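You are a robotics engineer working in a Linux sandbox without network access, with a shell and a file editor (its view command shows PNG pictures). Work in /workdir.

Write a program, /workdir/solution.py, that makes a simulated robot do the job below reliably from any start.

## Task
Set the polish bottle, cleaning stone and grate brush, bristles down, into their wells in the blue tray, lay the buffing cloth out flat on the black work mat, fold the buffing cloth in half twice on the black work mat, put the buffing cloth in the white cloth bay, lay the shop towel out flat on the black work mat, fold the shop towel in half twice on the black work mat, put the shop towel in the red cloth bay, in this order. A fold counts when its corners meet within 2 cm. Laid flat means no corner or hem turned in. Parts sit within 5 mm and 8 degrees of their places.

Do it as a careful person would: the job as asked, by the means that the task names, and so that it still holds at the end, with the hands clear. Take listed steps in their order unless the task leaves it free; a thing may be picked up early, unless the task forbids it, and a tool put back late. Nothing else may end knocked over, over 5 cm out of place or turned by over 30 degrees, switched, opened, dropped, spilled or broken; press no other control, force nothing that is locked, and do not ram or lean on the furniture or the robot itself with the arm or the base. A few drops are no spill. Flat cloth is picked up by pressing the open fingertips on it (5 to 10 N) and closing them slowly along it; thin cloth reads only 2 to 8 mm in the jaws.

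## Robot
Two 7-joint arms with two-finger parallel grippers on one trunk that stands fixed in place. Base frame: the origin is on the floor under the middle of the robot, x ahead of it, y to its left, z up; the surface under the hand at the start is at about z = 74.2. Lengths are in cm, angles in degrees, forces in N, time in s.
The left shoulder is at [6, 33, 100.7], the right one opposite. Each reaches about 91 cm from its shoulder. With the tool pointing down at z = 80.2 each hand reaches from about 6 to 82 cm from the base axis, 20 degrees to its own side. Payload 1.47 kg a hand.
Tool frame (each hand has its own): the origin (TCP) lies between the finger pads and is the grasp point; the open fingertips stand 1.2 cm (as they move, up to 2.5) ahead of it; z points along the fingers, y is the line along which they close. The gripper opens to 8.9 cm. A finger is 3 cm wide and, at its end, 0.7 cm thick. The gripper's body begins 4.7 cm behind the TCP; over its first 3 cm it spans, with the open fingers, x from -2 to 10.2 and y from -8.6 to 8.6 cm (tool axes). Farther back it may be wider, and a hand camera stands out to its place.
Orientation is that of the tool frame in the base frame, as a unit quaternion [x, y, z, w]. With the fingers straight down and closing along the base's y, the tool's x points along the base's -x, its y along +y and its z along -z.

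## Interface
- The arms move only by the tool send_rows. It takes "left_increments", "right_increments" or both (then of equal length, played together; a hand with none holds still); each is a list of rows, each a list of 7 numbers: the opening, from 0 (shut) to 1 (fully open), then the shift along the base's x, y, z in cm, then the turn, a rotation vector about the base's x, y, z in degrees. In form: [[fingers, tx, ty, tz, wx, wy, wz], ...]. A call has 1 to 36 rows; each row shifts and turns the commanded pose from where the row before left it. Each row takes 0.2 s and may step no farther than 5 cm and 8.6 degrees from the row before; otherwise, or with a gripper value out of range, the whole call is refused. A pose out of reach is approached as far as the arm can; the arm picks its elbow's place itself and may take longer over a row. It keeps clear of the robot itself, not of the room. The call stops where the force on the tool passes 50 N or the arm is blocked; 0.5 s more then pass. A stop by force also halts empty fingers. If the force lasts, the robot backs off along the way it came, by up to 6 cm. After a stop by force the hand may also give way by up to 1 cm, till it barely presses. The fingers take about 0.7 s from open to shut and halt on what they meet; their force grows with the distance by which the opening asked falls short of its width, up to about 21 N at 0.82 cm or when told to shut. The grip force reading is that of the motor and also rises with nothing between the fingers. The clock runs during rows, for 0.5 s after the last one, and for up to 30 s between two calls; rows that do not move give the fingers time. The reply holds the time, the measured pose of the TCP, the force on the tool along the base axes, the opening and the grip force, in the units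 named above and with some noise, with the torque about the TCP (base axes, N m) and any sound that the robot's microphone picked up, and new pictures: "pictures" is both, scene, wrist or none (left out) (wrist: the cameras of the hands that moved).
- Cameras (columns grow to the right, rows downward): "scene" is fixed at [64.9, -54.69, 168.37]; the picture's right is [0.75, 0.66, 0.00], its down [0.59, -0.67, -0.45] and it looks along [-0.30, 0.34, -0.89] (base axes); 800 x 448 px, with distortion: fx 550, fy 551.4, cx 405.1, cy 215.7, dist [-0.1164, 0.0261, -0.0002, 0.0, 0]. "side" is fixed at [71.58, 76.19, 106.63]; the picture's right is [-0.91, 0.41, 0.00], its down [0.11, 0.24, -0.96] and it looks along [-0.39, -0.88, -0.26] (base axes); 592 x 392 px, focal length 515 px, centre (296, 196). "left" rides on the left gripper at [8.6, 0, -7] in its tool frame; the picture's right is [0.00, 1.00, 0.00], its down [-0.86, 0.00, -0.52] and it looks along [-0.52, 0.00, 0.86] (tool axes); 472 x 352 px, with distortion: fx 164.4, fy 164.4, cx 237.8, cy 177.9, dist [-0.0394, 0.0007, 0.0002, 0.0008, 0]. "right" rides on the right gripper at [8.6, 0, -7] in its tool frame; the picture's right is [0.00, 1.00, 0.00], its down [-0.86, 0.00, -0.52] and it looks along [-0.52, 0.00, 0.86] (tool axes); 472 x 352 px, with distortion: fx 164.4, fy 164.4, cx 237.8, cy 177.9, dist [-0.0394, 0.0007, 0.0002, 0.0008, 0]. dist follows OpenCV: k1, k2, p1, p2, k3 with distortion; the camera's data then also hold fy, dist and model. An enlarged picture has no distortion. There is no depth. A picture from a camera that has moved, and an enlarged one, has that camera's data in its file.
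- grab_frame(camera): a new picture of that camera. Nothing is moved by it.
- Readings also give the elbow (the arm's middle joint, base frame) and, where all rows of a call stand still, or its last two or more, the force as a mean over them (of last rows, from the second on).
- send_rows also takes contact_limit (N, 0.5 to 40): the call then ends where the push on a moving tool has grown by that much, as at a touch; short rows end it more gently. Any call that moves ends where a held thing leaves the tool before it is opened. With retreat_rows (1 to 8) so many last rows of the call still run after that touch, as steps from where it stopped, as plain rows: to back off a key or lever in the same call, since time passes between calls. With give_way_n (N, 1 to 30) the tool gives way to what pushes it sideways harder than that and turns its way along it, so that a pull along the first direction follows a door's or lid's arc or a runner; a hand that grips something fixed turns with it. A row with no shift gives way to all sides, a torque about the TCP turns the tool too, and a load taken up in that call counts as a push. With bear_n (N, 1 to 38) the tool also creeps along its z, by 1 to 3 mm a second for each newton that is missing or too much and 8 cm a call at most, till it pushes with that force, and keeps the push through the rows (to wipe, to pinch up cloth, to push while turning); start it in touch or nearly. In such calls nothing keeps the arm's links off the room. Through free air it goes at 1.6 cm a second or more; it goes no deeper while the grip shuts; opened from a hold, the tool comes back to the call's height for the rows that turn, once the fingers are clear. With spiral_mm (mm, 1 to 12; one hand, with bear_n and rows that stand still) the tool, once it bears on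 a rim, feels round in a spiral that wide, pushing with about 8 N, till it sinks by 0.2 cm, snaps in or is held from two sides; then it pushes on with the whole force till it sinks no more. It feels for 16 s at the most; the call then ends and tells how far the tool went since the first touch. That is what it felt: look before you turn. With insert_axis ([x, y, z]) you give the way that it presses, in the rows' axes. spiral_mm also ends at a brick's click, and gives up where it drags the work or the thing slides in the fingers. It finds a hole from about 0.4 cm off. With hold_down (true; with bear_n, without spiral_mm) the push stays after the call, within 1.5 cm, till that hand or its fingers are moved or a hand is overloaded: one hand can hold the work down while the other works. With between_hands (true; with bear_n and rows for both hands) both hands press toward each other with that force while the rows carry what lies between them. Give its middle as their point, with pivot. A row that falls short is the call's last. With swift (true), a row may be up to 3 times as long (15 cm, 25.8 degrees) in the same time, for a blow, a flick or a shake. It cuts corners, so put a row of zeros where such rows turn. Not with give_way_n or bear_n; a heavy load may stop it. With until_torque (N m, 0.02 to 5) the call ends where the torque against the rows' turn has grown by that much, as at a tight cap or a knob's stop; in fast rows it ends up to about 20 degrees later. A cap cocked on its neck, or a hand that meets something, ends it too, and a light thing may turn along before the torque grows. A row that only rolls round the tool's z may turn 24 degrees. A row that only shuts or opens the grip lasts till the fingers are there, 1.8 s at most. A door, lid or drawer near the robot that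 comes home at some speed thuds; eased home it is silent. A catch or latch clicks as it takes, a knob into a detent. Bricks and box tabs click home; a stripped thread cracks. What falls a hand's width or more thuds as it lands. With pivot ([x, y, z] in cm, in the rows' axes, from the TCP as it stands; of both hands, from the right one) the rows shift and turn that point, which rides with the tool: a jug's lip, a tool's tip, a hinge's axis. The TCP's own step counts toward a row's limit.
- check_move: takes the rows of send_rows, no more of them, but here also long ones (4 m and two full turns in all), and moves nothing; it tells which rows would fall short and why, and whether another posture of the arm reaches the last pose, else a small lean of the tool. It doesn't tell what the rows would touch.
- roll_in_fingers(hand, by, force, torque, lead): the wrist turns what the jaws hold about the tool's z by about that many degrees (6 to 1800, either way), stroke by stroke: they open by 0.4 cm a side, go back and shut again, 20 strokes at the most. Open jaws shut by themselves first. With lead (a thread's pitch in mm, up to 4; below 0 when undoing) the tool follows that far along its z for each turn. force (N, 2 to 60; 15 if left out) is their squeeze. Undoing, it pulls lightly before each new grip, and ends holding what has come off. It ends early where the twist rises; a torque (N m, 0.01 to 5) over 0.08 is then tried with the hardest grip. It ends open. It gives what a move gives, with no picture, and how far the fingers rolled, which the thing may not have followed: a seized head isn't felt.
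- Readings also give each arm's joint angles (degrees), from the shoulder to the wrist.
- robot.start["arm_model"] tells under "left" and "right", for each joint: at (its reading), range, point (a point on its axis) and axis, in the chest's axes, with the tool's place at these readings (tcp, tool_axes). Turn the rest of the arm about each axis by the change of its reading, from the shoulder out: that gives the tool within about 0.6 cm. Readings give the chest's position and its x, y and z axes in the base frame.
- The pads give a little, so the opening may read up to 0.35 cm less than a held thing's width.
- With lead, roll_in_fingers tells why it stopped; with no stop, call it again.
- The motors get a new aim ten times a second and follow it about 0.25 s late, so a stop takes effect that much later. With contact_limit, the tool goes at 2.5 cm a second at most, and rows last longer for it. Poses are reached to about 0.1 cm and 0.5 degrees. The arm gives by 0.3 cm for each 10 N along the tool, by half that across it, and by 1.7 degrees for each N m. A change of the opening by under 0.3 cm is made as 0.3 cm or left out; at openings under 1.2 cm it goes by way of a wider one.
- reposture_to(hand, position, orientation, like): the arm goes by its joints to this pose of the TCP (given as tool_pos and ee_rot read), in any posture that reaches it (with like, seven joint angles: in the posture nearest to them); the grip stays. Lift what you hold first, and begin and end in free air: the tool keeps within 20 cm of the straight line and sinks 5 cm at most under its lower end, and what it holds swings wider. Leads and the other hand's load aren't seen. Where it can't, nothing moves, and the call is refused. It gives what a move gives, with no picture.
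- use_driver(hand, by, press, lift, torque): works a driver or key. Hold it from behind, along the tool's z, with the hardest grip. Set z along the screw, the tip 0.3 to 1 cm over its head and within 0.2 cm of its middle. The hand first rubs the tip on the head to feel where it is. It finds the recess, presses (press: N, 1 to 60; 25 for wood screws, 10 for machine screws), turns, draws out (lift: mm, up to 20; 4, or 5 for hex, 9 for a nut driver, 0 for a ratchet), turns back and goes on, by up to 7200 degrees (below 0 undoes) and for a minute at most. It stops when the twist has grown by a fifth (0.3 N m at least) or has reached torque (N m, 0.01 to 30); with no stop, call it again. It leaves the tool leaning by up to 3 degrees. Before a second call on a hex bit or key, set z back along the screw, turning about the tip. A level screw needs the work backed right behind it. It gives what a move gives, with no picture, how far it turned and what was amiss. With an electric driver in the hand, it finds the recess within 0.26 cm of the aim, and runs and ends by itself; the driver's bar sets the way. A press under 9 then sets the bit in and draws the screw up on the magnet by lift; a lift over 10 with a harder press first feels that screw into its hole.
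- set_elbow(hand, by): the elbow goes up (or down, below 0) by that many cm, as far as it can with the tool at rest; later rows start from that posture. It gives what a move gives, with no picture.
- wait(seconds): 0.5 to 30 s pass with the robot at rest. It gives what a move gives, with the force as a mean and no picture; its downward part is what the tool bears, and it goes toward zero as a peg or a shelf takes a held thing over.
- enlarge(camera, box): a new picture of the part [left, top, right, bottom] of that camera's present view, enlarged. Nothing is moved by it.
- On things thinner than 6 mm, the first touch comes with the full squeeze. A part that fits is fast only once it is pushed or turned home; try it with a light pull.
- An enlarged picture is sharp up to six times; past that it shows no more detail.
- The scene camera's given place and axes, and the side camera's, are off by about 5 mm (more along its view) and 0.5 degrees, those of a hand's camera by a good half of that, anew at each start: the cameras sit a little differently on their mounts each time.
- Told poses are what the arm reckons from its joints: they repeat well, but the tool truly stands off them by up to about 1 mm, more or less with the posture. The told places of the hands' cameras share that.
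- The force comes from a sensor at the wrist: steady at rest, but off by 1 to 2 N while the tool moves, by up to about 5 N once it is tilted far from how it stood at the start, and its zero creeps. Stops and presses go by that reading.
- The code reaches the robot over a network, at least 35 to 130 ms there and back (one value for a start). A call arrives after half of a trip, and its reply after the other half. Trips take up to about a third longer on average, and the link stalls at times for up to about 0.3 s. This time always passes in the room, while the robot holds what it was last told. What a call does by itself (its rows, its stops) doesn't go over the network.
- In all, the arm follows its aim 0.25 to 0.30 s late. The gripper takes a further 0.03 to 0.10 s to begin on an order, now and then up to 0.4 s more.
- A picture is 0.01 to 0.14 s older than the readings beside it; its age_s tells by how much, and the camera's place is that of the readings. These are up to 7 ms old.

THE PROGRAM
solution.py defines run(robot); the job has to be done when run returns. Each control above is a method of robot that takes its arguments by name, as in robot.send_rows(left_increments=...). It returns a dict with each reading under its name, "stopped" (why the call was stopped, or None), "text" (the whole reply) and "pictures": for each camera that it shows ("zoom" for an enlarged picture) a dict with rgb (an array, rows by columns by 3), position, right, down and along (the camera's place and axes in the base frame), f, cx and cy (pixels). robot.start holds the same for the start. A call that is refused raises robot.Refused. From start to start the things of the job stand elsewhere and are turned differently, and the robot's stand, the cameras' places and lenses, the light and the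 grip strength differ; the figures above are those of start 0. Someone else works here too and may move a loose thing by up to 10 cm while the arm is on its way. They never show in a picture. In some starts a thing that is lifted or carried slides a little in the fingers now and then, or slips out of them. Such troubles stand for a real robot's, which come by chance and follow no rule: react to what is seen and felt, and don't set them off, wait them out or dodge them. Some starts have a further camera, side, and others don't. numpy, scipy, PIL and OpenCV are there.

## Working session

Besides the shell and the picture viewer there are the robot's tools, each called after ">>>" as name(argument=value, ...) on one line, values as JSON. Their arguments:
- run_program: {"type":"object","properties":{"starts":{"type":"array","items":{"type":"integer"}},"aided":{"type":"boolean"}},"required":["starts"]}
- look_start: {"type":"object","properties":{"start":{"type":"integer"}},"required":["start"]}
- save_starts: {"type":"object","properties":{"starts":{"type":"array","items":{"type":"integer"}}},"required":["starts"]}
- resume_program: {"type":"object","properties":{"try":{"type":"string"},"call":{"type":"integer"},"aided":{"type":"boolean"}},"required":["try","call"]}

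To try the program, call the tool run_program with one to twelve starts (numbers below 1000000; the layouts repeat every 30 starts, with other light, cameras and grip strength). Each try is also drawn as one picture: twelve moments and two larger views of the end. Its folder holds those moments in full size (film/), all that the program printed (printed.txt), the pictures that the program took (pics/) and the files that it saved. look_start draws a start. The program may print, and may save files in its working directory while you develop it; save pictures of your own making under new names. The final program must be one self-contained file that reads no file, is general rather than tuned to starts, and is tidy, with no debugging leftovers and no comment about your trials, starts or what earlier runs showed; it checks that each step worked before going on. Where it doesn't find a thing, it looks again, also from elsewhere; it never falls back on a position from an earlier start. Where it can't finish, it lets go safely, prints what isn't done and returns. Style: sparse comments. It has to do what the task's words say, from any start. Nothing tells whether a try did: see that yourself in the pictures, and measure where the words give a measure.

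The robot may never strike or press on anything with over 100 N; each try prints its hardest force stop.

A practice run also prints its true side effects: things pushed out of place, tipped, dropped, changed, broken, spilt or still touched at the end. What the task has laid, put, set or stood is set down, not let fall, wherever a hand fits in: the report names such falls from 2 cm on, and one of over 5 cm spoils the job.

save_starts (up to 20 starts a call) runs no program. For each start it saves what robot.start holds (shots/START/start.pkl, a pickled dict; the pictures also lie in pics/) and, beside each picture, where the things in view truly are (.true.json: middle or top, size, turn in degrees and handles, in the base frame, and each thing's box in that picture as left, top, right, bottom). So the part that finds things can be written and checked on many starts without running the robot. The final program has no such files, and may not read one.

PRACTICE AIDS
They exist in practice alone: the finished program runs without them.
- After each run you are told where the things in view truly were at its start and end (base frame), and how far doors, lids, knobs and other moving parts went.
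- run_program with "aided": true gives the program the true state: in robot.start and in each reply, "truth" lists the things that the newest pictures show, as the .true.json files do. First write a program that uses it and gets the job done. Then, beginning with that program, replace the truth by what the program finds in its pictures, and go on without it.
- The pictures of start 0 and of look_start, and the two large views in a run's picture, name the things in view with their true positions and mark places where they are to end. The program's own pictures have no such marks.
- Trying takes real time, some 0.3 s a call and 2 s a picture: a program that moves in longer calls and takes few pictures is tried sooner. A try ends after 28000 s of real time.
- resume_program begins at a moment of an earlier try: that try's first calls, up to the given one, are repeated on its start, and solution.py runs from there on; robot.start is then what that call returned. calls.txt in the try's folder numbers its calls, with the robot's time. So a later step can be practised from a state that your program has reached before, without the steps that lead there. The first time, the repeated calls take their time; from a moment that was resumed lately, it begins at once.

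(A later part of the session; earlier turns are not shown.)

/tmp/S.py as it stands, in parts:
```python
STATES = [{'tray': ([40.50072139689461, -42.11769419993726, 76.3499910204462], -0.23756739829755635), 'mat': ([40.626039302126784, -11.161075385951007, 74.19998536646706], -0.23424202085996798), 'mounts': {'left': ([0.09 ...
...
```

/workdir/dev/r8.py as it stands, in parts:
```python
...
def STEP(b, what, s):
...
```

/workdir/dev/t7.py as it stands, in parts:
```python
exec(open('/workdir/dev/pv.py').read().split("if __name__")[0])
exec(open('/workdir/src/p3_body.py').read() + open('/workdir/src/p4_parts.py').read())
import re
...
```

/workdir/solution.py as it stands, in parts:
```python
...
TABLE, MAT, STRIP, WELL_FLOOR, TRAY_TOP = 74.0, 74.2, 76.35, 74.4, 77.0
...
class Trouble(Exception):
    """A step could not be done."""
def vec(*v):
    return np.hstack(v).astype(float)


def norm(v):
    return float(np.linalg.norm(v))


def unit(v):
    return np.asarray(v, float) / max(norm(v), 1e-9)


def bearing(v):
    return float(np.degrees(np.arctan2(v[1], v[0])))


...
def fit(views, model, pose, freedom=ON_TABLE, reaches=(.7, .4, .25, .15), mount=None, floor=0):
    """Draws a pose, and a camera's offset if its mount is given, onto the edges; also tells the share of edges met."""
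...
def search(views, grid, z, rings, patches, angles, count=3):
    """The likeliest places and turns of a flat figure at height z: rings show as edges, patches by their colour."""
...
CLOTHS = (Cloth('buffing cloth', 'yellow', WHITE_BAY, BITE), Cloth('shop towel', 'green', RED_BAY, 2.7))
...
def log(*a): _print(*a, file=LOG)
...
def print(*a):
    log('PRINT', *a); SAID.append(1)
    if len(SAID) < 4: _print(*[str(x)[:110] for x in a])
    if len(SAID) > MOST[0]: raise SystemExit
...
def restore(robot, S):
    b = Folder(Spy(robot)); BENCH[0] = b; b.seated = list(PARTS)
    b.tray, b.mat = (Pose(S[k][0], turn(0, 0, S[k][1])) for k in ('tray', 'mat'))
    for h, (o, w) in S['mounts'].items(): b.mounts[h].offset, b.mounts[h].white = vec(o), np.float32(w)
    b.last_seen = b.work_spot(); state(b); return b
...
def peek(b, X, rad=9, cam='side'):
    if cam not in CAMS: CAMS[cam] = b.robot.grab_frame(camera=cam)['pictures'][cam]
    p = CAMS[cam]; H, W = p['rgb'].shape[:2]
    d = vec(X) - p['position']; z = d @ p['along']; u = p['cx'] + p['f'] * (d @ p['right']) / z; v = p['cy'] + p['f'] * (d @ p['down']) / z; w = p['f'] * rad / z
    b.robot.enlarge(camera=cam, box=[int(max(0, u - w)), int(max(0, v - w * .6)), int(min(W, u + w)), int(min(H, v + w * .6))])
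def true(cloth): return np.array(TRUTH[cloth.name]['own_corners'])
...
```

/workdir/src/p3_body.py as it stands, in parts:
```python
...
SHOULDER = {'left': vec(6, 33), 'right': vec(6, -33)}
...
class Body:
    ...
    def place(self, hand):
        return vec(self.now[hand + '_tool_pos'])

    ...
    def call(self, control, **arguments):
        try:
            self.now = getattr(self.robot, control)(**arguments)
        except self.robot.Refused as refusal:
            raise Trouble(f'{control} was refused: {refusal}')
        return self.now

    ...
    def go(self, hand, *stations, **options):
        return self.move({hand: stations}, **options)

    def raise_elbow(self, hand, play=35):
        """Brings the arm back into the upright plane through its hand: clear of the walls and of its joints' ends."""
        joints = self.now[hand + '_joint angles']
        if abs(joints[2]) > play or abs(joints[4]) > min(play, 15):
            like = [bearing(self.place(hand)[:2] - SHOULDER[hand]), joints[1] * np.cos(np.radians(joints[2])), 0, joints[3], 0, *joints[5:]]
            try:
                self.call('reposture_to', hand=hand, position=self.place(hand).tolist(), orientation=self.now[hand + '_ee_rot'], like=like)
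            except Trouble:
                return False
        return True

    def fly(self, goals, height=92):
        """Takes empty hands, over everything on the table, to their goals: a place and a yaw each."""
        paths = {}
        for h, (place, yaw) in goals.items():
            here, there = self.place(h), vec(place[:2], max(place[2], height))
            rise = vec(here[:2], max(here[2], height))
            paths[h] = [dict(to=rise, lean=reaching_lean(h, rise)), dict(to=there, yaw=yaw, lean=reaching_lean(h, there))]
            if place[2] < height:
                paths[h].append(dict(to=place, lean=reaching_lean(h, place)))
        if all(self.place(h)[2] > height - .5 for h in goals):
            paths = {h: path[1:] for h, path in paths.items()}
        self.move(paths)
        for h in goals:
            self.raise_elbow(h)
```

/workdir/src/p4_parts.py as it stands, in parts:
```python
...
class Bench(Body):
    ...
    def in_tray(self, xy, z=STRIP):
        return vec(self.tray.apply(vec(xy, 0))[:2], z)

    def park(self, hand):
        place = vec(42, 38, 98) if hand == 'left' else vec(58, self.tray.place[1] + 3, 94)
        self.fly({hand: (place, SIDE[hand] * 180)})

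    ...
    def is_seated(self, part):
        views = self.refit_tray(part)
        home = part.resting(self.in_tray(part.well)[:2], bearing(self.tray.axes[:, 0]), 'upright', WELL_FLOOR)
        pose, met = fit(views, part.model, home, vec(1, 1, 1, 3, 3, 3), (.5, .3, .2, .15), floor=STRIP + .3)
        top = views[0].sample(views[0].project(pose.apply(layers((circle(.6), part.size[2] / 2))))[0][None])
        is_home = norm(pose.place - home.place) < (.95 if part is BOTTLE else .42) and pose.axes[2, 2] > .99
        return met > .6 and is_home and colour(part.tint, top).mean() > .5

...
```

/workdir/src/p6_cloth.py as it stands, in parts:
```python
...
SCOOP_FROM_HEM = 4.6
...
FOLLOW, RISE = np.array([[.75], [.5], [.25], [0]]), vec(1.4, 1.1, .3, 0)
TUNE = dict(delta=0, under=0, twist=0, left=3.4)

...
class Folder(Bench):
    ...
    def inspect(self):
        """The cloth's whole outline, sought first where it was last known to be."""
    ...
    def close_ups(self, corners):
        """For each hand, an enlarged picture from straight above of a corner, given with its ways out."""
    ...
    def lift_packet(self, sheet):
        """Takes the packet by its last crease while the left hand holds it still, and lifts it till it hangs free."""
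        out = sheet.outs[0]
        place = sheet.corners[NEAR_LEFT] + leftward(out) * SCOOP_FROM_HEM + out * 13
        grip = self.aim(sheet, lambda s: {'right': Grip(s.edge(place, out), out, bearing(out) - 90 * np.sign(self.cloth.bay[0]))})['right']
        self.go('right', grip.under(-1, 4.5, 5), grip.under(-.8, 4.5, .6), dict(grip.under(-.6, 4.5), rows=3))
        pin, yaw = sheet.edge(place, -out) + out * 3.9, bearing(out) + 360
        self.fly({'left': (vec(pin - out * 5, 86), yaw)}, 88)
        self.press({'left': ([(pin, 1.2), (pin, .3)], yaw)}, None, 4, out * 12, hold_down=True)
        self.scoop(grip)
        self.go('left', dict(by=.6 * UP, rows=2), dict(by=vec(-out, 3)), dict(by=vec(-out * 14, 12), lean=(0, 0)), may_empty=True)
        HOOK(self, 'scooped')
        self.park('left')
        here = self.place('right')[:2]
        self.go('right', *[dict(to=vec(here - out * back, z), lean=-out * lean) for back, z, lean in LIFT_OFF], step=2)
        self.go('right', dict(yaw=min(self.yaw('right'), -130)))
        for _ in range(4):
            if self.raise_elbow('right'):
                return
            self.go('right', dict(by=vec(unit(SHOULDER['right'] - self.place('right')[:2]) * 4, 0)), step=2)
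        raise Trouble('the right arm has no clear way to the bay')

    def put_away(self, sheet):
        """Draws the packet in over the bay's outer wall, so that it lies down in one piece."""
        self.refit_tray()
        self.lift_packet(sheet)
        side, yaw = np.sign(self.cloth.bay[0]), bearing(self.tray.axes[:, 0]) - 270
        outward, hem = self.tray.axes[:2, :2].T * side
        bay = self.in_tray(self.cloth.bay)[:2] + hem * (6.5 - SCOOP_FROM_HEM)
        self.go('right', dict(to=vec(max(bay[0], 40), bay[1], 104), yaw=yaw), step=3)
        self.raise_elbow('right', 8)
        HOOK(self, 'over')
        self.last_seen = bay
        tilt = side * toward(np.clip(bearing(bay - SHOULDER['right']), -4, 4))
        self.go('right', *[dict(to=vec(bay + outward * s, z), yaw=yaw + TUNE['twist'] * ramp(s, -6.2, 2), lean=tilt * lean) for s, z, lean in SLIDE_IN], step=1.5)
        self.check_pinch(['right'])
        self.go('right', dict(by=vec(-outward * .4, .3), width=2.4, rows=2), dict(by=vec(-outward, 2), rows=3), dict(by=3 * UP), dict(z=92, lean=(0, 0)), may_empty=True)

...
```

```bash
cd /workdir; cat src/p1_vision.py
```

```text
# ---------------------------------------------------------------- pictures

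class Mount:
    """What is learnt about one camera: its offset from the told place, and its colour cast."""

    def __init__(self):
        self.offset = np.zeros(6)
        self.white = None


class View:
    def __init__(self, picture, mount, opening=None):
        self.mount, self.opening = mount, opening
        self.told_axes = np.array([picture[k] for k in ('right', 'down', 'along')], float)
        self.told_place = vec(picture['position'])
        self.focal = vec(picture['f'], picture.get('fy') or picture['f'])
        self.centre = vec(picture['cx'], picture['cy']) - .5
        self.dist = picture.get('dist')
        self.rgb = cv2.GaussianBlur(np.asarray(picture['rgb'], np.float32)[..., :3], (0, 0), .6) + 4
        if mount.white is None:
            mount.white = self.neutral()
        self.rgb /= mount.white

    @property
    def place(self):
        return self.told_place + self.mount.offset[:3] @ self.told_axes

    @property
    def axes(self):
        return turn(self.mount.offset[3:]) @ self.told_axes

    def neutral(self):
        """The cast of the grey table and the black mat, which fill most of the work area."""
        rgb, seen = self.plan(Grid((25, -45), (70, 45), 1), TABLE)
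        tint = np.log(rgb[seen] / rgb[seen][:, 1:2])
        mode = vec(.1, 0, -.1)
        for radius in (.4, .25, .15, .1, .1):
            near = np.linalg.norm(tint - mode, axis=1) < radius
            mode = np.median(tint[near], axis=0) if near.any() else mode
        return np.exp(mode).astype(np.float32)

    def project(self, points):
        """Pixels of these points, and whether they are in view and clear of the own hand."""
        q = (np.asarray(points, float) - self.place) @ self.axes.T
        depth = np.maximum(q[..., 2], 1e-3)
        x, y = np.clip(q[..., 0] / depth, -2, 2), np.clip(q[..., 1] / depth, -2, 2)
        seen = q[..., 2] > 1
        if self.opening is not None:
            gap = (self.opening / 2 - .2) / 13
            seen &= (y < .08 + .08 * (self.opening / 8.9) ** 3) | ((np.abs(x) < gap) & (y < .6))
        if self.dist is not None:
            k1, k2, p1, p2, k3 = self.dist
            r2 = x * x + y * y
            k = 1 + r2 * (k1 + r2 * (k2 + r2 * k3))
            x, y = x * k + 2 * p1 * x * y + p2 * (r2 + 2 * x * x), y * k + p1 * (r2 + 2 * y * y) + 2 * p2 * x * y
        uv = np.stack([x, y], -1) * self.focal + self.centre
        seen &= ((uv > 1) & (uv < vec(self.rgb.shape[1::-1]) - 2)).all(-1)
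        return uv, seen

    def sample(self, uv):
        return cv2.remap(self.rgb, uv.astype(np.float32), None, cv2.INTER_LINEAR, borderMode=cv2.BORDER_REPLICATE)

    def plan(self, grid, z):
        """The picture as seen from straight above, true for things at height z."""
        uv, seen = self.project(np.dstack([grid.xy, np.full(grid.shape, z)]))
        return self.sample(uv), seen


class Grid:
    """Cells over the table; rows run along x, columns along y."""

    def __init__(self, low, high, cell):
        self.low, self.cell = vec(low), cell
        self.xy = np.dstack(np.meshgrid(*(np.arange(a, b, cell) for a, b in zip(low, high)), indexing='ij'))
        self.shape = self.xy.shape[:2]


def ramp(v, a, b):
    return np.clip((v - a) / (b - a), 0, 1)


def colour(name, rgb):
    """How surely each pixel has that colour, from 0 to 1, whatever its brightness."""
    red, blue = np.log(rgb[..., 0] / rgb[..., 1]), np.log(rgb[..., 2] / rgb[..., 1])
    if name == 'red':
        return ramp(red, .5, .7)
    if name == 'blue':
        return ramp(blue - red, .3, .5)
    if name == 'tan':
        return ramp(red, .06, .12) * ramp(red, .5, .4) * ramp(blue, -.15, -.25) * ramp(blue, -.85, -.7)
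    if name == 'yellow':
        return ramp(blue, -.45, -.68) * ramp(red, -.1, 0)
    if name == 'green':
        return ramp(red + blue, -.18, -.38) * ramp(red, -.02, -.12) * ramp(blue, .05, -.05)
    return ramp(np.hypot(red, blue), .25, .12)


# ---------------------------------------------------------------- rigid things

def rectangle(length, width, centre=(0, 0)):
    return np.array([[1, 1], [-1, 1], [-1, -1], [1, -1]]) * vec(length, width) / 2 + centre


def circle(radius, centre=(0, 0), sides=16):
    return np.array([toward(a) for a in np.arange(sides) * 360 / sides]) * radius + centre


def layers(*rings):
    return np.vstack([np.c_[ring, np.full(len(ring), z)] for ring, z in rings])


def box_faces(*size):
    square = layers((rectangle(1, 1), .5))
    return [np.roll(square * (1, 1, side), k, 1) * size for k in range(3) for side in (1, -1)]


class Pose:
    def __init__(self, place, axes):
        self.place, self.axes = vec(place), np.asarray(axes, float)

    def apply(self, points):
        return points @ self.axes.T + self.place

    def moved(self, step):
        return Pose(self.place + step[:3], turn(step[3:]) @ self.axes)


class Model:
    """A thing as convex solids, seen by their silhouettes, as faces of a box, and as flat rings that are dark inside."""

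    def __init__(self, solids=(), rings=(), faces=(), spacing=.35):
        self.solids, self.rings, self.faces, self.spacing = solids, rings, faces, spacing

    def outline(self, view, pose, floor=0):
        """Points on the visible edges, their outward directions in the picture, and whether the outside is brighter."""
        eye = (view.place - pose.place) @ pose.axes
        loops = [(ring, 1, None) for ring in self.rings]
        loops += [(face, 0, None) for face in self.faces if unit(eye - face.mean(0)) @ unit(face.mean(0)) > .15]
        hulls = []
        for solid in self.solids:
            uv = view.project(pose.apply(solid))[0].astype(np.float32)
            order = cv2.convexHull(uv, returnPoints=False)[:, 0]
            loops.append((solid[order], 0, list(hulls)))
            hulls.append(uv[order])
        out = []
        for loop, sign, covers in loops:
            loop = np.vstack([loop, loop[:1]])
            along = np.r_[0, np.cumsum(np.linalg.norm(np.diff(loop, axis=0), axis=1))]
            marks = np.arange(self.spacing / 2, along[-1], self.spacing)
            points, ahead = (np.stack([np.interp(marks + d, along, c) for c in loop.T], 1) for d in (0, .02))
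            uv, seen = view.project(pose.apply(points))
            normal = (view.project(pose.apply(ahead))[0] - uv)[:, ::-1] * (1, -1)
            normal /= np.maximum(np.linalg.norm(normal, axis=1, keepdims=True), 1e-9)
            normal *= np.sign(((uv - uv.mean(0)) * normal).sum())
            for cover in covers or ():
                seen &= np.array([cv2.pointPolygonTest(cover, tuple(p), True) < -1 for p in uv.tolist()])
            above = pose.apply(points)[:, 2] > floor
            seen &= above
            out.append((points[seen], normal[seen], np.full(seen.sum(), sign), above.sum()))
        points, normals, signs, counts = zip(*out)
        return np.vstack(points), np.vstack(normals), np.hstack(signs), sum(counts)


def find_edges(view, uv, normals, signs, reach):
    """Offsets, in pixels along the normals, to the nearest clear edges, and how clear they are."""
    steps = np.arange(-np.ceil(2 * reach) - 2, np.ceil(2 * reach) + 3) / 2
    lines = uv[:, None] + steps[None, :, None] * normals[:, None]
    profile = sum(view.sample(lines + k * normals[:, None, ::-1] * (1, -1)) for k in (-1.5, 0, 1.5))
    level = cv2.blur(profile.mean(-1), (13, 1))[:, 1:-1]
    slope = (profile[:, 2:] - profile[:, :-2]) / level[..., None]
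    steps = steps[1:-1]
    signs = signs[:, None]
    strength = np.where(signs == 0, np.sqrt((slope ** 2).mean(-1)), np.maximum(signs * slope.mean(-1), 0))
    before, here, after = strength[:, :-2], strength[:, 1:-1], strength[:, 2:]
    merit = np.tanh(here / .08) * np.exp(-.7 * (steps[1:-1] / reach) ** 2) * ((here >= before) & (here > after))
    rows, best = np.arange(len(uv)), merit.argmax(1)
    a, b, c = before[rows, best], here[rows, best], after[rows, best]
    offsets = steps[1:-1][best] + np.clip((a - c) / np.minimum(2 * (a - 2 * b + c), -1e-9), -.5, .5) / 2
    return offsets, np.tanh((b / .035) ** 2) * (merit[rows, best] > 0)


ON_TABLE = vec(3, 3, .001, .001, .001, 30)
HELD_STILL = np.full(6, .001)
MOUNT_PLAY = vec(.3, .3, .3, .3, .3, .3)


def fit(views, model, pose, freedom=ON_TABLE, reaches=(.7, .4, .25, .15), mount=None, floor=0):
    """Draws a pose, and a camera's offset if its mount is given, onto the edges; also tells the share of edges met."""
    spread = vec(freedom, MOUNT_PLAY if mount else [])
    state = vec(np.zeros(6), mount.offset if mount else [])

    def pixels(view, points, state):
        if mount:
            mount.offset = state[6:]
        return view.project(pose.moved(state[:6]).apply(points))[0]

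    met = 0
    for reach in reaches:
        slopes, gaps, weights, scales, wanted = [], [], [], [], 0
        for view in views:
            points, normals, signs, count = model.outline(view, pose.moved(state[:6]), floor)
            if len(points) <= .2 * count:
                continue
            wanted += max(len(points), .7 * count)
            scale = max(reach * view.focal[0] / norm(pose.place - view.place), 1.5)
            uv = pixels(view, points, state)
            gap, weight = find_edges(view, uv, normals, signs, scale)
            slopes.append(np.stack([((pixels(view, points, state + d) - uv) * normals).sum(1) / .01
                                    for d in np.eye(len(state)) * .01], 1))
            pixels(view, points, state)
            gaps.append(gap), weights.append(weight), scales.append(np.full(len(gap), scale / 2))
        if not wanted:
            return pose, 0
        slopes, gaps, weights, scales = np.vstack(slopes), np.hstack(gaps), np.hstack(weights), np.hstack(scales)
        step = np.zeros(len(state))
        for _ in range(5):
            w = weights / (1 + ((gaps - slopes @ step) / scales) ** 2) ** 2
            step = np.linalg.solve(slopes.T * w @ slopes + np.diag(spread ** -2.), slopes.T @ (w * gaps) - state / spread ** 2)
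        state = state + step
        hits = weights * np.exp(-((gaps - slopes @ step) / scales) ** 2 / 2)
        facing = np.stack([(slopes[:, :2] @ toward(a)) ** 2 for a in range(0, 180, 10)]) / ((slopes[:, :2] ** 2).sum(1) + 1e-9)
        met = (hits.sum() + (facing @ hits / (facing.sum(1) + 1e-9)).min() * len(hits)) / 2 / wanted
        if mount:
            mount.offset = state[6:]
    return pose.moved(state[:6]), float(met)


def search(views, grid, z, rings, patches, angles, count=3):
    """The likeliest places and turns of a flat figure at height z: rings show as edges, patches by their colour."""
    plans = [view.plan(grid, z) for view in views]
    share = np.array([seen for _, seen in plans], np.float32)
    share /= np.maximum(share.sum(0), 1)
    edges, tints = np.zeros((18,) + grid.shape, np.float32), {name: 0 for _, name in patches}
    for (rgb, _), weight in zip(plans, share):
        dx, dy = np.gradient(cv2.GaussianBlur(np.log(rgb), (0, 0), .8) / grid.cell, axis=(0, 1))
        power = (dx ** 2 + dy ** 2).mean(-1) + 1e-6
        clear = np.tanh(power / .012)
        crest = clear * weight * power / cv2.dilate(power, np.ones((3, 3)))
        for k, (c, s) in enumerate(map(toward, np.arange(18) * 10.)):
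            edges[k] += crest * (((dx * c + dy * s) ** 2).mean(-1) / power) ** 3
        for name in tints:
            tints[name] += weight * colour(name, rgb) * (1 - clear if name == 'grey' else 1)
    half = int(max(np.abs(shape).max() * 1.2 for shape in list(rings) + [p for p, _ in patches]) / grid.cell) + 3

    def mean_over(image, shape, filled):
        kernel = np.zeros((2 * half + 1,) * 2, np.uint8)
        corners = np.round((shape[:, ::-1] / grid.cell + half) * 16).astype(np.int32)
        if filled:
            cv2.fillPoly(kernel, [corners], 255, cv2.LINE_AA, 4)
        else:
            cv2.polylines(kernel, [corners], False, 255, 1, cv2.LINE_AA, 4)
        return cv2.filter2D(image, -1, kernel / np.float32(kernel.sum()), borderType=cv2.BORDER_CONSTANT)

    best, best_angle = np.full(grid.shape, -np.inf), np.zeros(grid.shape)
    for angle in angles:
        spin = turn(0, 0, angle)[:2, :2].T
        sides = [np.array([a, b]) for ring in rings for a, b in zip(ring @ spin, np.roll(ring @ spin, 1, 0))]
        score = np.mean([np.log(mean_over(edges[round(bearing(s[1] - s[0]) / 10 + 9) % 18], s, False) + .05) for s in sides], 0)
        for shape, name in patches:
            score += np.log(mean_over(tints[name], shape @ spin, True) + .05)
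        best_angle[score > best] = angle
        best = np.maximum(best, score)
    found = []
    for _ in range(count):
        at = np.unravel_index(best.argmax(), grid.shape)
        found.append((grid.xy[at], best_angle[at], float(np.exp(best[at]))))
        best[np.linalg.norm(grid.xy - grid.xy[at], axis=-1) < 2] = -np.inf
    return found
```

```bash
cd /workdir; for s in 18 3 0 12; do echo == $s; awk '/^pack \(shop/{f=1} /green flat/{f=0} f' runs/099_start$s/log.txt | grep "^iron\|^spread\|^fetch\|true \[\[\|-> insp" | sed -E "s/ \(\[area.*//; s/ +/ /g; s/ d \[.*\] / /; s/corners .*sides/sides/" | cut -c1-150; done
```

```text
== 18
 true [[59.8,49.4,74.1],[57.8,23.4,74.2],[79.8,25.5,74.1],[78.1,51.2,74.1]] open 0.6 top 77.6
 -> inspect [area 436 sides [21.49 26.77 18.03 26.59] gaps [0.55 0.33 0.34 0.33]]
fetch
 true [[55.9,43.5,74.1],[41.8,19.7,74.3],[69.6,16.2,74.1],[73.0,43.5,74.1]] open 0.87 top 75.8
 -> inspect [area 633 sides [27.74 27.04 21.35 27.31] gaps [0.41 0.18 0.2 0.21]]
fetch
 true [[48.5,41.7,74.1],[32.0,19.8,74.3],[59.9,15.8,74.1],[64.9,40.9,74.1]] open 0.86 top 75.9
 -> inspect [area 631 sides [28.46 26.5 21.01 27.48] gaps [0.49 0.3 0.15 0.16]]
fetch
 true [[48.5,41.7,74.1],[32.0,19.8,74.3],[56.8,16.4,74.1],[65.0,40.6,74.1]] open 0.84 top 75.9
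 -> inspect [area 611 sides [25.21 27.98 21.6 27.58] gaps [0.43 1.6 0.69 0.25]]
spread
 true [[36.6,12.4,74.3],[38.9,-14.8,74.7],[64.3,-12.7,74.3],[62.8,13.7,74.3]] open 0.93 top 75.9
 -> inspect [area 713 sides [26.69 27.54 26.75 27.85] gaps [0.15 0.58 0.63 0.35]]
iron
 true [[35.2,12.5,74.3],[37.6,-15.3,74.7],[64.9,-12.9,74.3],[63.3,14.0,74.3]] open 0.99 top 75.5
 -> inspect [area 750 sides [27.89 27.53 28.44 28.32] gaps [0.14 0.59 0.27 0.28]]
== 3
 true [[62.5,48.4,74.1],[64.8,22.3,74.1],[86.0,28.1,74.1],[80.1,53.2,74.1]] open 0.61 top 76.9
 -> inspect [area 439 sides [21.63 26.99 18.07 26.6 ] gaps [0.54 0.32 0.34 0.3 ]]
fetch
 true [[59.5,42.7,74.1],[48.4,17.6,74.3],[76.4,17.6,74.1],[76.4,45.1,74.1]] open 0.87 top 75.9
 -> inspect [area 637 sides [27.92 27.03 21.3 27.39] gaps [0.5 0.15 0.19 0.14]]
fetch
 true [[52.9,41.0,74.1],[38.6,17.7,74.3],[66.8,15.8,74.1],[69.4,41.8,74.1]] open 0.86 top 75.9
 -> inspect [area 634 sides [28.39 26.48 21.11 27.4 ] gaps [0.57 0.36 0.15 0.23]]
fetch
 true [[49.0,40.8,74.1],[34.1,17.8,74.3],[62.3,15.8,74.1],[65.4,41.2,74.1]] open 0.86 top 75.9
 -> inspect [area 631 sides [28.7 26.31 21.08 27.53] gaps [0.54 0.25 0.23 0.18]]
fetch
 true [[49.0,40.8,74.1],[33.8,17.9,74.3],[55.7,15.9,74.1],[65.6,39.6,74.1]] open 0.79 top 77.0
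 -> inspect [area 581 sides [22.46 26.89 22. 27.75] gaps [0.45 0.49 0.75 0.35]]
spread
 true [[42.3,12.3,74.4],[44.0,-14.9,74.6],[69.5,-13.4,74.3],[68.2,13.9,74.3]] open 0.93 top 75.7
 -> inspect [area 697 sides [26.15 27.7 25.92 27.16] gaps [0.17 1.04 0.45 0.19]]
iron
 true [[40.6,12.3,74.3],[42.4,-15.1,74.6],[69.5,-13.4,74.3],[68.5,14.0,74.3]] open 0.99 top 75.6
 -> inspect [area 745 sides [27.73 28.02 28.39 27.72] gaps [0.19 0.97 0.47 0.32]]
== 0
 true [[54.1,40.9,74.1],[45.8,15.9,74.2],[67.5,12.9,74.1],[72.2,38.2,74.1]] open 0.61 top 77.6
 -> inspect [area 440 sides [21.42 26.67 18.47 27.07] gaps [0.59 0.35 0.27 0.28]]
fetch
 true [[42.1,36.9,74.1],[30.5,11.9,74.3],[57.8,5.8,74.1],[65.3,30.2,74.1]] open 0.95 top 75.5
 -> inspect [area 696 sides [28.12 26.6 25.26 27.35] gaps [0.22 0.49 0.21 0.22]]
spread
 true [[28.7,3.8,74.3],[30.9,-23.4,74.5],[56.2,-23.3,74.3],[55.9,4.0,74.3]] open 0.94 top 76.9
 -> inspect [area 704 sides [26.59 27.79 27.4 27.2 ] gaps [0.49 0.98 0.4 0.21]]
iron
 true [[27.3,4.1,74.3],[29.3,-23.7,74.5],[55.8,-23.3,74.3],[55.4,4.5,74.3]] open 0.98 top 76.5
 -> inspect [area 737 sides [27.38 27.91 28.48 27.94] gaps [0.35 0.67 0.37 0.34]]
== 12
 true [[55.1,46.2,74.1],[56.8,20.1,74.2],[78.2,25.4,74.1],[72.8,50.6,74.1]] open 0.6 top 76.9
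 -> inspect [area 434 sides [21.35 26.95 18.2 26.43] gaps [0.7 0.22 0.31 0.25]]
fetch
 true [[52.5,42.3,74.1],[40.5,17.6,74.3],[68.5,16.7,74.1],[69.3,44.2,74.1]] open 0.87 top 75.9
 -> inspect [area 640 sides [27.94 27.06 21.5 27.17] gaps [0.54 0.15 0.2 0.18]]
fetch
 true [[45.1,41.0,74.1],[30.8,17.7,74.3],[59.0,15.8,74.1],[61.6,41.8,74.1]] open 0.86 top 75.9
 -> inspect [area 638 sides [28.42 26.51 21.26 27.27] gaps [0.63 0.3 0.21 0.22]]
fetch
 true [[45.0,41.1,74.1],[30.8,17.7,74.3],[57.1,15.8,74.1],[61.6,41.8,74.1]] open 0.85 top 75.9
 -> inspect [area 626 sides [26.28 27.1 21.5 27.47] gaps [0.63 0.67 0.5 0.25]]
spread
 true [[37.1,12.2,74.3],[39.9,-15.1,74.6],[64.6,-13.7,74.3],[63.8,13.7,74.3]] open 0.9 top 75.8
 -> inspect [area 704 sides [25.47 27.95 27.31 27.86] gaps [0.22 0.39 0.47 0.27]]
iron
 true [[36.0,12.4,74.3],[38.5,-15.4,74.6],[65.2,-13.3,74.3],[64.1,14.0,74.3]] open 0.98 top 75.7
 -> inspect [area 736 sides [26.78 27.85 28.58 28.23] gaps [0.16 0.26 0.36 0.25]]
iron
 true [[35.3,12.6,74.3],[37.5,-15.4,74.6],[65.3,-13.0,74.3],[63.5,14.1,74.3]] open 1.0 top 75.6
 -> inspect [area 755 sides [28.18 27.74 28.73 28.33] gaps [0.15 0.55 0.22 0.28]]
spread
 true [[36.1,14.6,74.3],[36.0,-13.5,74.6],[63.2,-13.9,74.4],[63.2,14.0,74.3]] open 0.99 top 75.6
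 -> inspect [area 749 sides [27.31 28.17 27.7 28.39] gaps [0.16 0.22 0.55 0.24]]
```

```bash
cd /workdir; cat dev/ms.sh dev/states.py dev/r3.py dev/mk.sh dev/res.sh; sed -n 1,20p dev/dbg.py | cut -c1-200; grep -n "RESULT.*\(fold2\|square\)" runs/099_start{12,16,18,10,26}/log.txt runs/098_start{2,5,15,20}/log.txt | cut -c6-140
```

```text
# usage: ms.sh "runs" body.py -> solution.py that resumes with the state whose hands stand where the robot's do
cd /workdir; python3 dev/states.py $1 > /tmp/S.py
cat >> /tmp/S.py <<'F'
class Flat: pass
def run(robot):
    at = vec(robot.start['left_tool_pos'], robot.start['right_tool_pos']); S = min(STATES, key=lambda s: norm(vec(s['at']) - at))
    b = restore(robot, S); log('RESTORED', S['stage'], norm(vec(S['at']) - at)); flat = Flat(); flat.corners = np.array(S['flat'] or [])
    if S['seen']: b.last_seen = np.mean(S['seen'], 0)
    try: body(b, CLOTHS[S['cloth']], flat)
    except Exception: print(traceback.format_exc()[-100:]); log(traceback.format_exc())
F
sh dev/mk.sh /tmp/S.py $2
import re, sys, glob, ast
out = []
for d in sys.argv[1:]:
    for f in sorted(glob.glob(f'/workdir/runs/{d}*/log.txt')):
        at = {}; cloth = 0; flat = None; last = None; stage = ''
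        for line in open(f):
            if line.startswith('   #'):
                for h, v in re.findall(r' ([lr]) \[([^]]*)\] F', line): at[h] = [float(x) for x in v.split()]
            if line.startswith(' -> inspect'): last = ast.literal_eval(re.search(r'corners (\[\[.*?\]\])', line).group(1))
            if line.startswith('RESULT'):
                w = line.split(); cloth = int(w[1] == 'green'); stage = w[2]
                if stage == 'flat': flat = last
            if line.startswith('STATE') and len(at) == 2:
                S = ast.literal_eval(line.split(' ', 2)[2]); S.update(at=at['l'] + at['r'], cloth=cloth, flat=S.get('flat') or flat, stage=stage, seen=last); out.append(S)
print('STATES =', out)
def do_cloth(b, cloth):
    b.last_seen = b.mat.place[:2] + ((-10, 35) if cloth is CLOTHS[0] else (16, 37))
    sheet = b.inspect(cloth)
    for _ in range(4):
        if b.shortfall(sheet) < -.7: break
        b.fetch(cloth, sheet); sheet = b.inspect(cloth); tag(b, cloth, 'fetched')
    b.spread(cloth, sheet); sheet = b.inspect(cloth); tag(b, cloth, 'spread')
    b.iron(sheet); flat = b.inspect(cloth); tag(b, cloth, 'flat'); state(b)
    b.first_fold(cloth, flat); sheet = b.inspect(cloth); tag(b, cloth, 'fold1'); state(b)
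    b.second_fold(cloth, sheet, flat); sheet = b.inspect(cloth); tag(b, cloth, 'fold2'); state(b)
    b.put_away(cloth, sheet); b.fly({'right': (vec(b.last_seen, 92), -180)}); zoom(b, 'right', (60, 20, 412, 282)); tag(b, cloth, 'bay'); state(b)
def run(robot):
    b = Folder(Spy(robot)); BENCH[0] = b
    try:
        views = b.survey()
        for part in PARTS: b.stow(part, views)
        b.park('right'); b.calibrate_left(); state(b)
        for cloth in CLOTHS: do_cloth(b, cloth)
    except Exception: print(traceback.format_exc()[-100:]); log(traceback.format_exc())
cd /workdir; cat src/p[0-8]*.py dev/dbg.py "$@" > solution.py; python3 -m py_compile solution.py; rm -rf __pycache__
# usage: res.sh runnumber [pattern] -> stage results of each start
for d in /workdir/runs/$1_*; do echo "== $(basename $d)"; grep -h "^RESULT\|^PRINT\|Trouble:\|Error" $d/log.txt | grep "${2:-.}" | sed -E 's/^RESULT //; s/ +/ /g; s/\[ /[/; s/open //; s/top //; s/yellow/Y/; s/green/G/' | cut -c1-170; done
import pickle, time, traceback
np.set_printoptions(precision=2, suppress=True, linewidth=200)
_print = print
LOG = open('log.txt', 'w', buffering=1)
TRUTH = {}
CALLS = [0]
def log(*a): _print(*a, file=LOG)
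SAID = []
def print(*a):
    log('PRINT', *a); SAID.append(1)
    if len(SAID) < 4: _print(*[str(x)[:110] for x in a])
    if len(SAID) > MOST[0]: raise SystemExit
MOST = [6]
def short(x):
    if isinstance(x, Pose): return f'<{x.place} {bearing(x.axes[:, 0]):.0f}>'
    if isinstance(x, (list, tuple)): return '(' + ' '.join(short(v) for v in x[:5]) + ')'
    if isinstance(x, dict): return '{' + ' '.join(f'{k}:{short(v)}' for k, v in x.items()) + '}'
    if isinstance(x, float): return f'{x:.2f}'
    if isinstance(x, np.ndarray): return str(x).replace('\n', '') if x.size < 13 else f'arr{x.shape}'
    if isinstance(x, Sheet): return f'[area {x.area:.0f} corners {x.corners.round(1).tolist()} sides {x.sides} gaps {x.gaps}]'
099_start12/log.txt:356:RESULT yellow fold2 #151 c0 [36.0,15.1,74.3] rel [[1.0,-1.3,1.4],[0.0,-0.2,1.1],[-0.1,-0.4,0.2]] max 2.2 xy 1.6
099_start12/log.txt:374:RESULT yellow square #161 c0 [36.0,15.1,74.3] rel [[0.1,-0.9,1.4],[-0.1,-0.1,1.0],[-0.1,-0.3,0.2]] max 1.7 xy 0
099_start12/log.txt:452:RESULT yellow square #202 c0 [34.1,-41.5,74.5] rel [[0.5,0.7,1.5],[-0.4,0.9,1.2],[-0.3,0.3,0.5]] max 1.7 xy 1.0
099_start12/log.txt:888:RESULT green fold2 #448 c0 [36.8,14.6,74.3] rel [[-1.4,1.1,0.1],[2.3,-0.3,1.8],[-1.6,-3.2,0.3]] max 5.1 xy 4.9
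099_start12/log.txt:906:RESULT green square #458 c0 [36.8,14.6,74.3] rel [[-7.4,-2.0,-0.2],[-2.7,2.7,-0.2],[-4.0,-3.9,0.0]] max 7.7 xy 
099_start16/log.txt:355:RESULT yellow fold2 #150 c0 [28.2,15.1,74.3] rel [[0.6,-0.9,1.3],[-0.5,0.2,0.9],[0.1,-0.3,0.1]] max 1.7 xy 1.6
099_start16/log.txt:443:RESULT yellow square #199 c0 [23.9,-40.6,74.5] rel [[0.7,-1.5,1.4],[0.2,-1.9,0.9],[0.3,-2.0,0.1]] max 2.2 xy 2.
099_start16/log.txt:795:RESULT green fold2 #396 c0 [28.4,13.7,74.3] rel [[0.0,0.0,0.4],[1.0,2.0,0.0],[-0.8,-0.7,0.8]] max 3.3 xy 3.2
099_start18/log.txt:427:RESULT yellow fold2 #176 c0 [35.8,15.1,74.3] rel [[0.2,-0.4,1.3],[0.0,0.2,1.1],[0.4,-0.3,0.2]] max 1.4 xy 0.6
099_start18/log.txt:512:RESULT yellow square #221 c0 [34.9,-44.2,74.7] rel [[1.4,-0.1,1.4],[-0.7,0.3,1.1],[-0.6,0.9,0.1]] max 2.6 xy 2.
099_start18/log.txt:526:RESULT yellow square #230 c0 [34.8,-44.2,74.7] rel [[0.7,0.3,1.2],[-1.1,0.7,1.1],[-0.6,1.0,0.1]] max 1.8 xy 1.8
099_start18/log.txt:540:RESULT yellow square #239 c0 [34.8,-44.2,74.7] rel [[0.7,0.2,1.2],[-1.1,0.6,1.1],[-0.6,0.9,0.0]] max 1.9 xy 1.8
099_start18/log.txt:766:RESULT green fold2 #365 c0 [35.6,12.6,74.3] rel [[0.4,-0.7,0.5],[0.4,2.1,0.0],[-1.2,-1.3,0.8]] max 3.8 xy 3.8
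099_start18/log.txt:784:RESULT green square #375 c0 [35.6,12.6,74.3] rel [[-3.4,-1.1,-0.1],[-2.3,2.5,0.0],[-2.2,-1.1,0.0]] max 3.8 xy 3
099_start10/log.txt:364:RESULT yellow fold2 #159 c0 [35.6,14.8,74.3] rel [[0.9,-1.2,1.4],[0.1,-0.1,1.0],[-0.5,-0.4,0.3]] max 2.1 xy 1.6
099_start10/log.txt:382:RESULT yellow square #169 c0 [35.6,14.8,74.3] rel [[0.1,-0.6,1.4],[-0.3,0.2,1.0],[-0.5,-0.4,0.1]] max 1.5 xy 0.
099_start10/log.txt:463:RESULT yellow square #213 c0 [33.9,-42.7,74.5] rel [[1.2,0.7,1.7],[-0.3,2.4,1.4],[-0.4,1.2,0.9]] max 2.8 xy 2.4
099_start10/log.txt:477:RESULT yellow square #222 c0 [33.9,-42.7,74.5] rel [[1.4,0.5,1.7],[-0.2,2.3,1.4],[-0.4,1.2,0.9]] max 2.7 xy 2.4
099_start10/log.txt:491:RESULT yellow square #231 c0 [33.9,-42.7,74.5] rel [[0.8,0.6,1.6],[-0.8,2.3,1.5],[-0.4,1.2,0.8]] max 2.9 xy 2.4
099_start26/log.txt:364:RESULT yellow fold2 #159 c0 [28.2,15.0,74.3] rel [[0.3,-0.4,1.7],[-0.2,0.2,0.9],[0.7,-0.1,0.2]] max 1.8 xy 0.9
099_start26/log.txt:452:RESULT yellow square #208 c0 [25.8,-44.3,74.8] rel [[0.6,0.4,1.2],[-0.9,0.9,0.9],[-1.1,1.0,0.0]] max 2.2 xy 1.8
099_start26/log.txt:778:RESULT green fold2 #390 c0 [27.7,14.1,74.3] rel [[0.9,-0.3,0.6],[0.9,2.1,-0.2],[-1.0,-1.2,1.1]] max 4.0 xy 3.8
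098_start2/log.txt:390:RESULT yellow fold2 #171 c0 [33.1,20.0,74.5] rel [[0.5,-0.8,1.4],[0.0,-0.2,1.0],[0.3,-0.4,0.2]] max 1.7 xy 0.9
098_start2/log.txt:460:RESULT yellow square #210 c0 [29.1,-37.8,74.8] rel [[0.9,0.6,1.0],[0.1,1.4,1.0],[0.0,1.6,0.0]] max 1.7 xy 1.6
098_start2/log.txt:649:RESULT green fold2 #319 c0 [32.9,18.0,74.3] rel [[-0.2,-0.1,0.6],[-0.3,0.7,0.3],[-0.2,0.1,0.2]] max 0.9 xy 0.8
098_start2/log.txt:717:RESULT green square #356 c0 [62.1,-23.2,74.5] rel [[-0.2,-0.6,0.4],[1.1,-1.9,0.3],[1.1,-1.4,0.2]] max 2.2 xy 2.2
098_start5/log.txt:441:RESULT yellow fold2 #192 c0 [28.3,10.1,74.3] rel [[-0.3,-0.9,1.6],[-0.7,0.3,1.0],[-0.3,-0.6,0.1]] max 1.9 xy 1.3
098_start5/log.txt:514:RESULT yellow square #234 c0 [24.1,-48.4,74.5] rel [[0.3,0.1,1.4],[-1.2,0.3,1.2],[0.1,-0.1,0.2]] max 1.7 xy 1.5
098_start5/log.txt:695:RESULT green fold2 #340 c0 [27.3,8.4,74.3] rel [[-0.2,-0.1,0.6],[-0.4,0.7,0.3],[-0.2,0.0,0.2]] max 0.9 xy 0.8
098_start5/log.txt:763:RESULT green square #377 c0 [57.6,-34.4,74.5] rel [[-0.1,-0.8,1.3],[0.7,-1.2,0.1],[0.2,-0.6,0.9]] max 1.5 xy 1.4
098_start15/log.txt:389:RESULT yellow fold2 #164 c0 [33.9,15.0,74.5] rel [[0.4,0.1,1.3],[0.0,0.8,0.8],[0.6,-0.2,0.0]] max 1.4 xy 1.2
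098_start15/log.txt:459:RESULT yellow square #203 c0 [29.1,-42.8,74.6] rel [[-0.2,0.2,1.3],[-1.2,1.1,1.5],[-0.8,1.1,0.2]] max 2.2 xy 1.
098_start15/log.txt:686:RESULT green fold2 #343 c0 [33.1,14.1,74.3] rel [[0.1,-0.4,0.5],[0.3,1.1,0.0],[-0.3,-0.4,0.3]] max 1.6 xy 1.6
098_start15/log.txt:753:RESULT green square #379 c0 [62.1,-27.9,74.5] rel [[-0.2,-0.4,0.8],[1.2,-1.3,0.0],[0.3,-0.8,0.6]] max 1.8 xy 1.
098_start20/log.txt:434:RESULT yellow fold2 #205 c0 [29.0,4.6,74.3] rel [[0.2,-0.2,1.4],[-0.6,0.3,0.9],[0.4,-0.2,0.2]] max 1.4 xy 1.1
098_start20/log.txt:505:RESULT yellow square #245 c0 [23.8,-52.0,74.7] rel [[-0.2,0.8,1.2],[-0.8,0.9,0.9],[0.1,0.4,0.0]] max 1.5 xy 1.2
098_start20/log.txt:673:RESULT green fold2 #345 c0 [27.5,3.4,74.3] rel [[-0.1,-0.2,0.4],[0.3,1.7,0.0],[-0.4,-0.3,0.3]] max 2.1 xy 2.1
098_start20/log.txt:742:RESULT green square #383 c0 [56.5,-37.9,74.5] rel [[-0.3,0.5,0.4],[1.4,-0.7,0.1],[0.0,0.8,0.3]] max 2.1 xy 2.1
```

```bash
cd /workdir; cp src/p6_cloth.py dev/p6_099.py; cat > dev/states.py <<'E'
import re, sys, glob, ast
out = []
for d in sys.argv[1:]:
    for f in sorted(glob.glob(f'/workdir/runs/{d}*/log.txt')):
        at = {}; cloth = 0; flat = None; last = None; stage = ''
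        for line in open(f):
            if line.startswith('   #'):
                for h, v in re.findall(r' ([lr]) \[([^]]*)\] F', line): at[h] = [float(x) for x in v.split()]
            if line.startswith(' -> inspect'): last = ast.literal_eval(re.search(r'corners (\[\[.*?\]\])', line).group(1))
            w = line.split()
            if line.startswith('RESULT') and w[1] in ('green', 'yellow'):
                cloth = int(w[1] == 'green'); stage = w[2]
                if stage == 'flat': flat = last
            if line.startswith('STATE') and len(at) == 2:
                S = ast.literal_eval(line.split(' ', 2)[2]); S.update(at=at['l'] + at['r'], cloth=cloth, flat=S.get('flat') or flat, stage=stage, seen=last); out.append(S)
print('STATES =', out)
E
cat > dev/ms.sh <<'E'
# usage: ms.sh "runs" body.py 'settings' -> solution.py that resumes with the state whose hands stand where the robot's do
cd /workdir; python3 dev/states.py $1 > /tmp/S.py
cat >> /tmp/S.py <<'F'
class Flat: pass
def run(robot):
    at = vec(robot.start['left_tool_pos'], robot.start['right_tool_pos']); S = min(STATES, key=lambda s: norm(vec(s['at']) - at))
    b = restore(robot, S); log('RESTORED', S['stage'], norm(vec(S['at']) - at)); b.flat = Flat(); b.flat.corners = np.array(S['flat'] or [])
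    b.cloth = CLOTHS[S['cloth']]; WATCH[0] = b.cloth.name; log('pack (' + b.cloth.name); log('RESULT variant', TUNE)
    if S['seen']: b.last_seen = np.mean(S['seen'], 0)
    try: body(b)
    except Exception: print(traceback.format_exc()[-100:]); log(traceback.format_exc())
F
echo "$3" > /tmp/T.py
sh dev/mk.sh dev/r8.py /tmp/S.py $2 /tmp/T.py
E
cat > dev/a1.py <<'E'
def body(b):
    sheet = b.inspect(); STEP(b, 'fold2', sheet); b.park('left')
    b.put_away(sheet); sheet = b.inspect(); STEP(b, 'bay', sheet)
    c = true(b.cloth)[:, :2].mean(0); b.close_ups({'right': (c, np.array([[0., 0], [0, 0]]))}); peek(b, vec(sheet.centre, 75), 12, 'scene')
E
python3 - <<'E'
import re
p='/workdir/src/p6_cloth.py'; s=open(p).read()
s=s.replace("TUNE = dict(delta=0, under=0, twist=0, left=3.4)","TUNE = dict(delta=0, under=0, twist=0, left=3.4, flip=1)")
s=s.replace("bearing(out) - 90 * np.sign(self.cloth.bay[0]))})['right']","bearing(out) - 90 * TUNE['flip'] * np.sign(self.cloth.bay[0]))})['right']")
s=s.replace("bay = self.in_tray(self.cloth.bay)[:2] + hem * (6.5 - SCOOP_FROM_HEM)","bay = self.in_tray(self.cloth.bay)[:2] + TUNE['flip'] * hem * (6.5 - SCOOP_FROM_HEM)")
s=s.replace("""        for _ in range(4):
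            if self.raise_elbow('right'):
                return
            self.go('right', dict(by=vec(unit(SHOULDER['right'] - self.place('right')[:2]) * 4, 0)), step=2)
        raise Trouble('the right arm has no clear way to the bay')
""","""        self.raise_elbow('right')
""")
open(p,'w').write(s)
p='/workdir/src/p3_body.py'; s=open(p).read()
a=s.index("        joints = self.now[hand + '_joint angles']\n"); b=s.index("    def fly(")
s=s[:a]+'''        share = 1
        for _ in range(6):
            joints = vec(self.now[hand + '_joint angles'])
            if abs(joints[2]) < play and abs(joints[4]) < min(play, 15):
                return
            upright = vec(bearing(self.place(hand)[:2] - SHOULDER[hand]), joints[1] * np.cos(np.radians(joints[2])), 0, joints[3], 0, joints[5:])
            try:
                self.call('reposture_to', hand=hand, position=self.place(hand).tolist(), orientation=self.now[hand + '_ee_rot'],
                          like=(joints + share * (upright - joints)).tolist())
                if share == 1:
                    return
                share = 1
            except Trouble:
                share /= 2

'''+s[b:]
open(p,'w').write(s)
p='/workdir/src/p4_parts.py'; s=open(p).read()
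s=s.replace("""        pose, met = fit(views, part.model, home, vec(1, 1, 1, 3, 3, 3), (.5, .3, .2, .15), floor=STRIP + .3)
""","""        fits = [fit(views, part.model, home, vec(1, 1, rise, 3, 3, 3), (.5, .3, .2, .15), floor=STRIP + .3) for rise in (1, .01)]
        pose, met = max(fits, key=lambda f: f[1])
""")
open(p,'w').write(s)
E
sh dev/ms.sh "099_start18 098_start2" dev/a1.py "TUNE.update(flip=-1); PEEK=True"; grep -n "STATE 176" runs/099_start18/log.txt | cut -c1-30; sed -n 170,180p runs/099_start18/calls.txt | cut -c1-100
```

```text
429:STATE 176 {'tray': ([50.53
170 295.9 s send_rows
171 297.1 s send_rows
172 300.1 s send_rows
173 304.2 s send_rows
174 308.2 s send_rows
175 308.2 s grab_frame
176 308.3 s grab_frame
177 312.0 s send_rows
178 313.3 s send_rows
179 313.3 s grab_frame
180 313.4 s enlarge
```

>>> resume_program(try="099_start18", call=176, aided=true)

```text
start 18: the program ran to its end; ended at 365 s after 37 calls; force stops 0; side effects: none; picture: runs/100_start18/film.png
truly, at the start (base frame, cm): polish bottle middle [60.8, -11.6, 80.1], turned -29.0 degrees; cleaning stone middle [53.4, 3.0, 76.3], turned 70.0 degrees; grate brush middle [44.5, -7.0, 76.1], turned 7.0 degrees; buffing cloth middle [42.0, 32.6, 74.6], its own corners [[31.5, 46.2, 74.1], [33.3, 19.6, 74.1], [51.9, 19.1, 74.1], [51.5, 45.3, 74.1]], 62% lying open; black work mat top [50.6, -1.1, 74.2], turned -90.0 degrees; white cloth bay top [41.6, -35.3, 74.3], turned -90.0 degrees; shop towel middle [68.8, 37.0, 74.9], its own corners [[59.8, 49.4, 74.1], [57.8, 23.4, 74.2], [79.8, 25.5, 74.1], [78.1, 51.2, 74.1]], 60% lying open; red cloth bay top [59.6, -35.3, 74.3], turned -90.0 degrees; care kit tray middle [50.6, -32.1, 75.5], turned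 -90.0 degrees
truly, at the end (base frame, cm): polish bottle middle [37.9, -22.5, 80.3], turned -24.0 degrees; cleaning stone middle [46.5, -22.5, 76.5], turned 90.0 degrees; grate brush middle [60.1, -22.6, 76.3], turned -91.0 degrees; buffing cloth middle [41.0, -35.0, 75.3], its own corners [[34.7, -26.9, 74.5], [36.4, -29.4, 74.5], [34.7, -29.1, 74.5], [34.7, -27.9, 74.5]], 26% lying open; black work mat top [50.6, -1.1, 74.2], turned -90.0 degrees; white cloth bay top [41.6, -35.3, 74.3], turned -90.0 degrees; shop towel middle [68.8, 37.0, 74.9], its own corners [[59.8, 49.4, 74.1], [57.8, 23.4, 74.2], [79.8, 25.5, 74.1], [78.1, 51.2, 74.1]], 60% lying open; red cloth bay top [59.6, -35.3, 74.3], turned -90.0 degrees; care kit tray middle [50.6, -32.1, 75.5], turned -90.0 degrees
```

```bash
cd /workdir; grep "RESULT\|PRINT\|Error" runs/100_*/log.txt | cut -c1-170; ls runs/100_*/pics | tail -8
```

```text
RESULT variant {'delta': 0, 'under': 0, 'twist': 0, 'left': 3.4, 'flip': -1}
RESULT yellow fold2 #3 c0 [35.8,15.1,74.3] rel [[0.2,-0.4,1.3],[0.0,0.2,1.1],[0.4,-0.3,0.2]] max 1.4 xy 0.6
RESULT   seen area 184 sides [15.  13.8 14.1 13.4] gaps [0.6 0.7 1.3 0.3] corners [[34.4,1.7],[49.4,1.0],[50.0,14.7],[35.9,15.1]]
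RESULT   hook closed op 0.28 0.0 gf 28.3
RESULT yellow scooped #21 c0 [35.8,15.1,74.3] rel [[0.1,-0.9,1.3],[0.0,0.3,1.0],[0.4,-0.2,0.2]] max 1.6 xy 1.2
RESULT yellow over #27 c0 [41.2,-28.4,88.4] rel [[1.9,-0.6,2.9],[1.5,-0.9,1.0],[0.5,-1.0,0.4]] max 3.5 xy 2.0
RESULT yellow bay #33 c0 [34.7,-26.9,74.5] rel [[1.7,-2.5,0.0],[0.0,-2.2,0.0],[0.0,-1.0,0.0]] max 3.0 xy 3.0
RESULT   seen area 196 sides [15.8 14.2 14.8 13.7] gaps [0.7 0.7 0.9 0.1] corners [[31.3,-40.3],[46.9,-42.9],[49.3,-28.8],[34.7,-27.0]]
246_right.json
246_right.png
248_right.json
248_right.png
249_zoom.json
249_zoom.png
250_zoom.json
250_zoom.png
```

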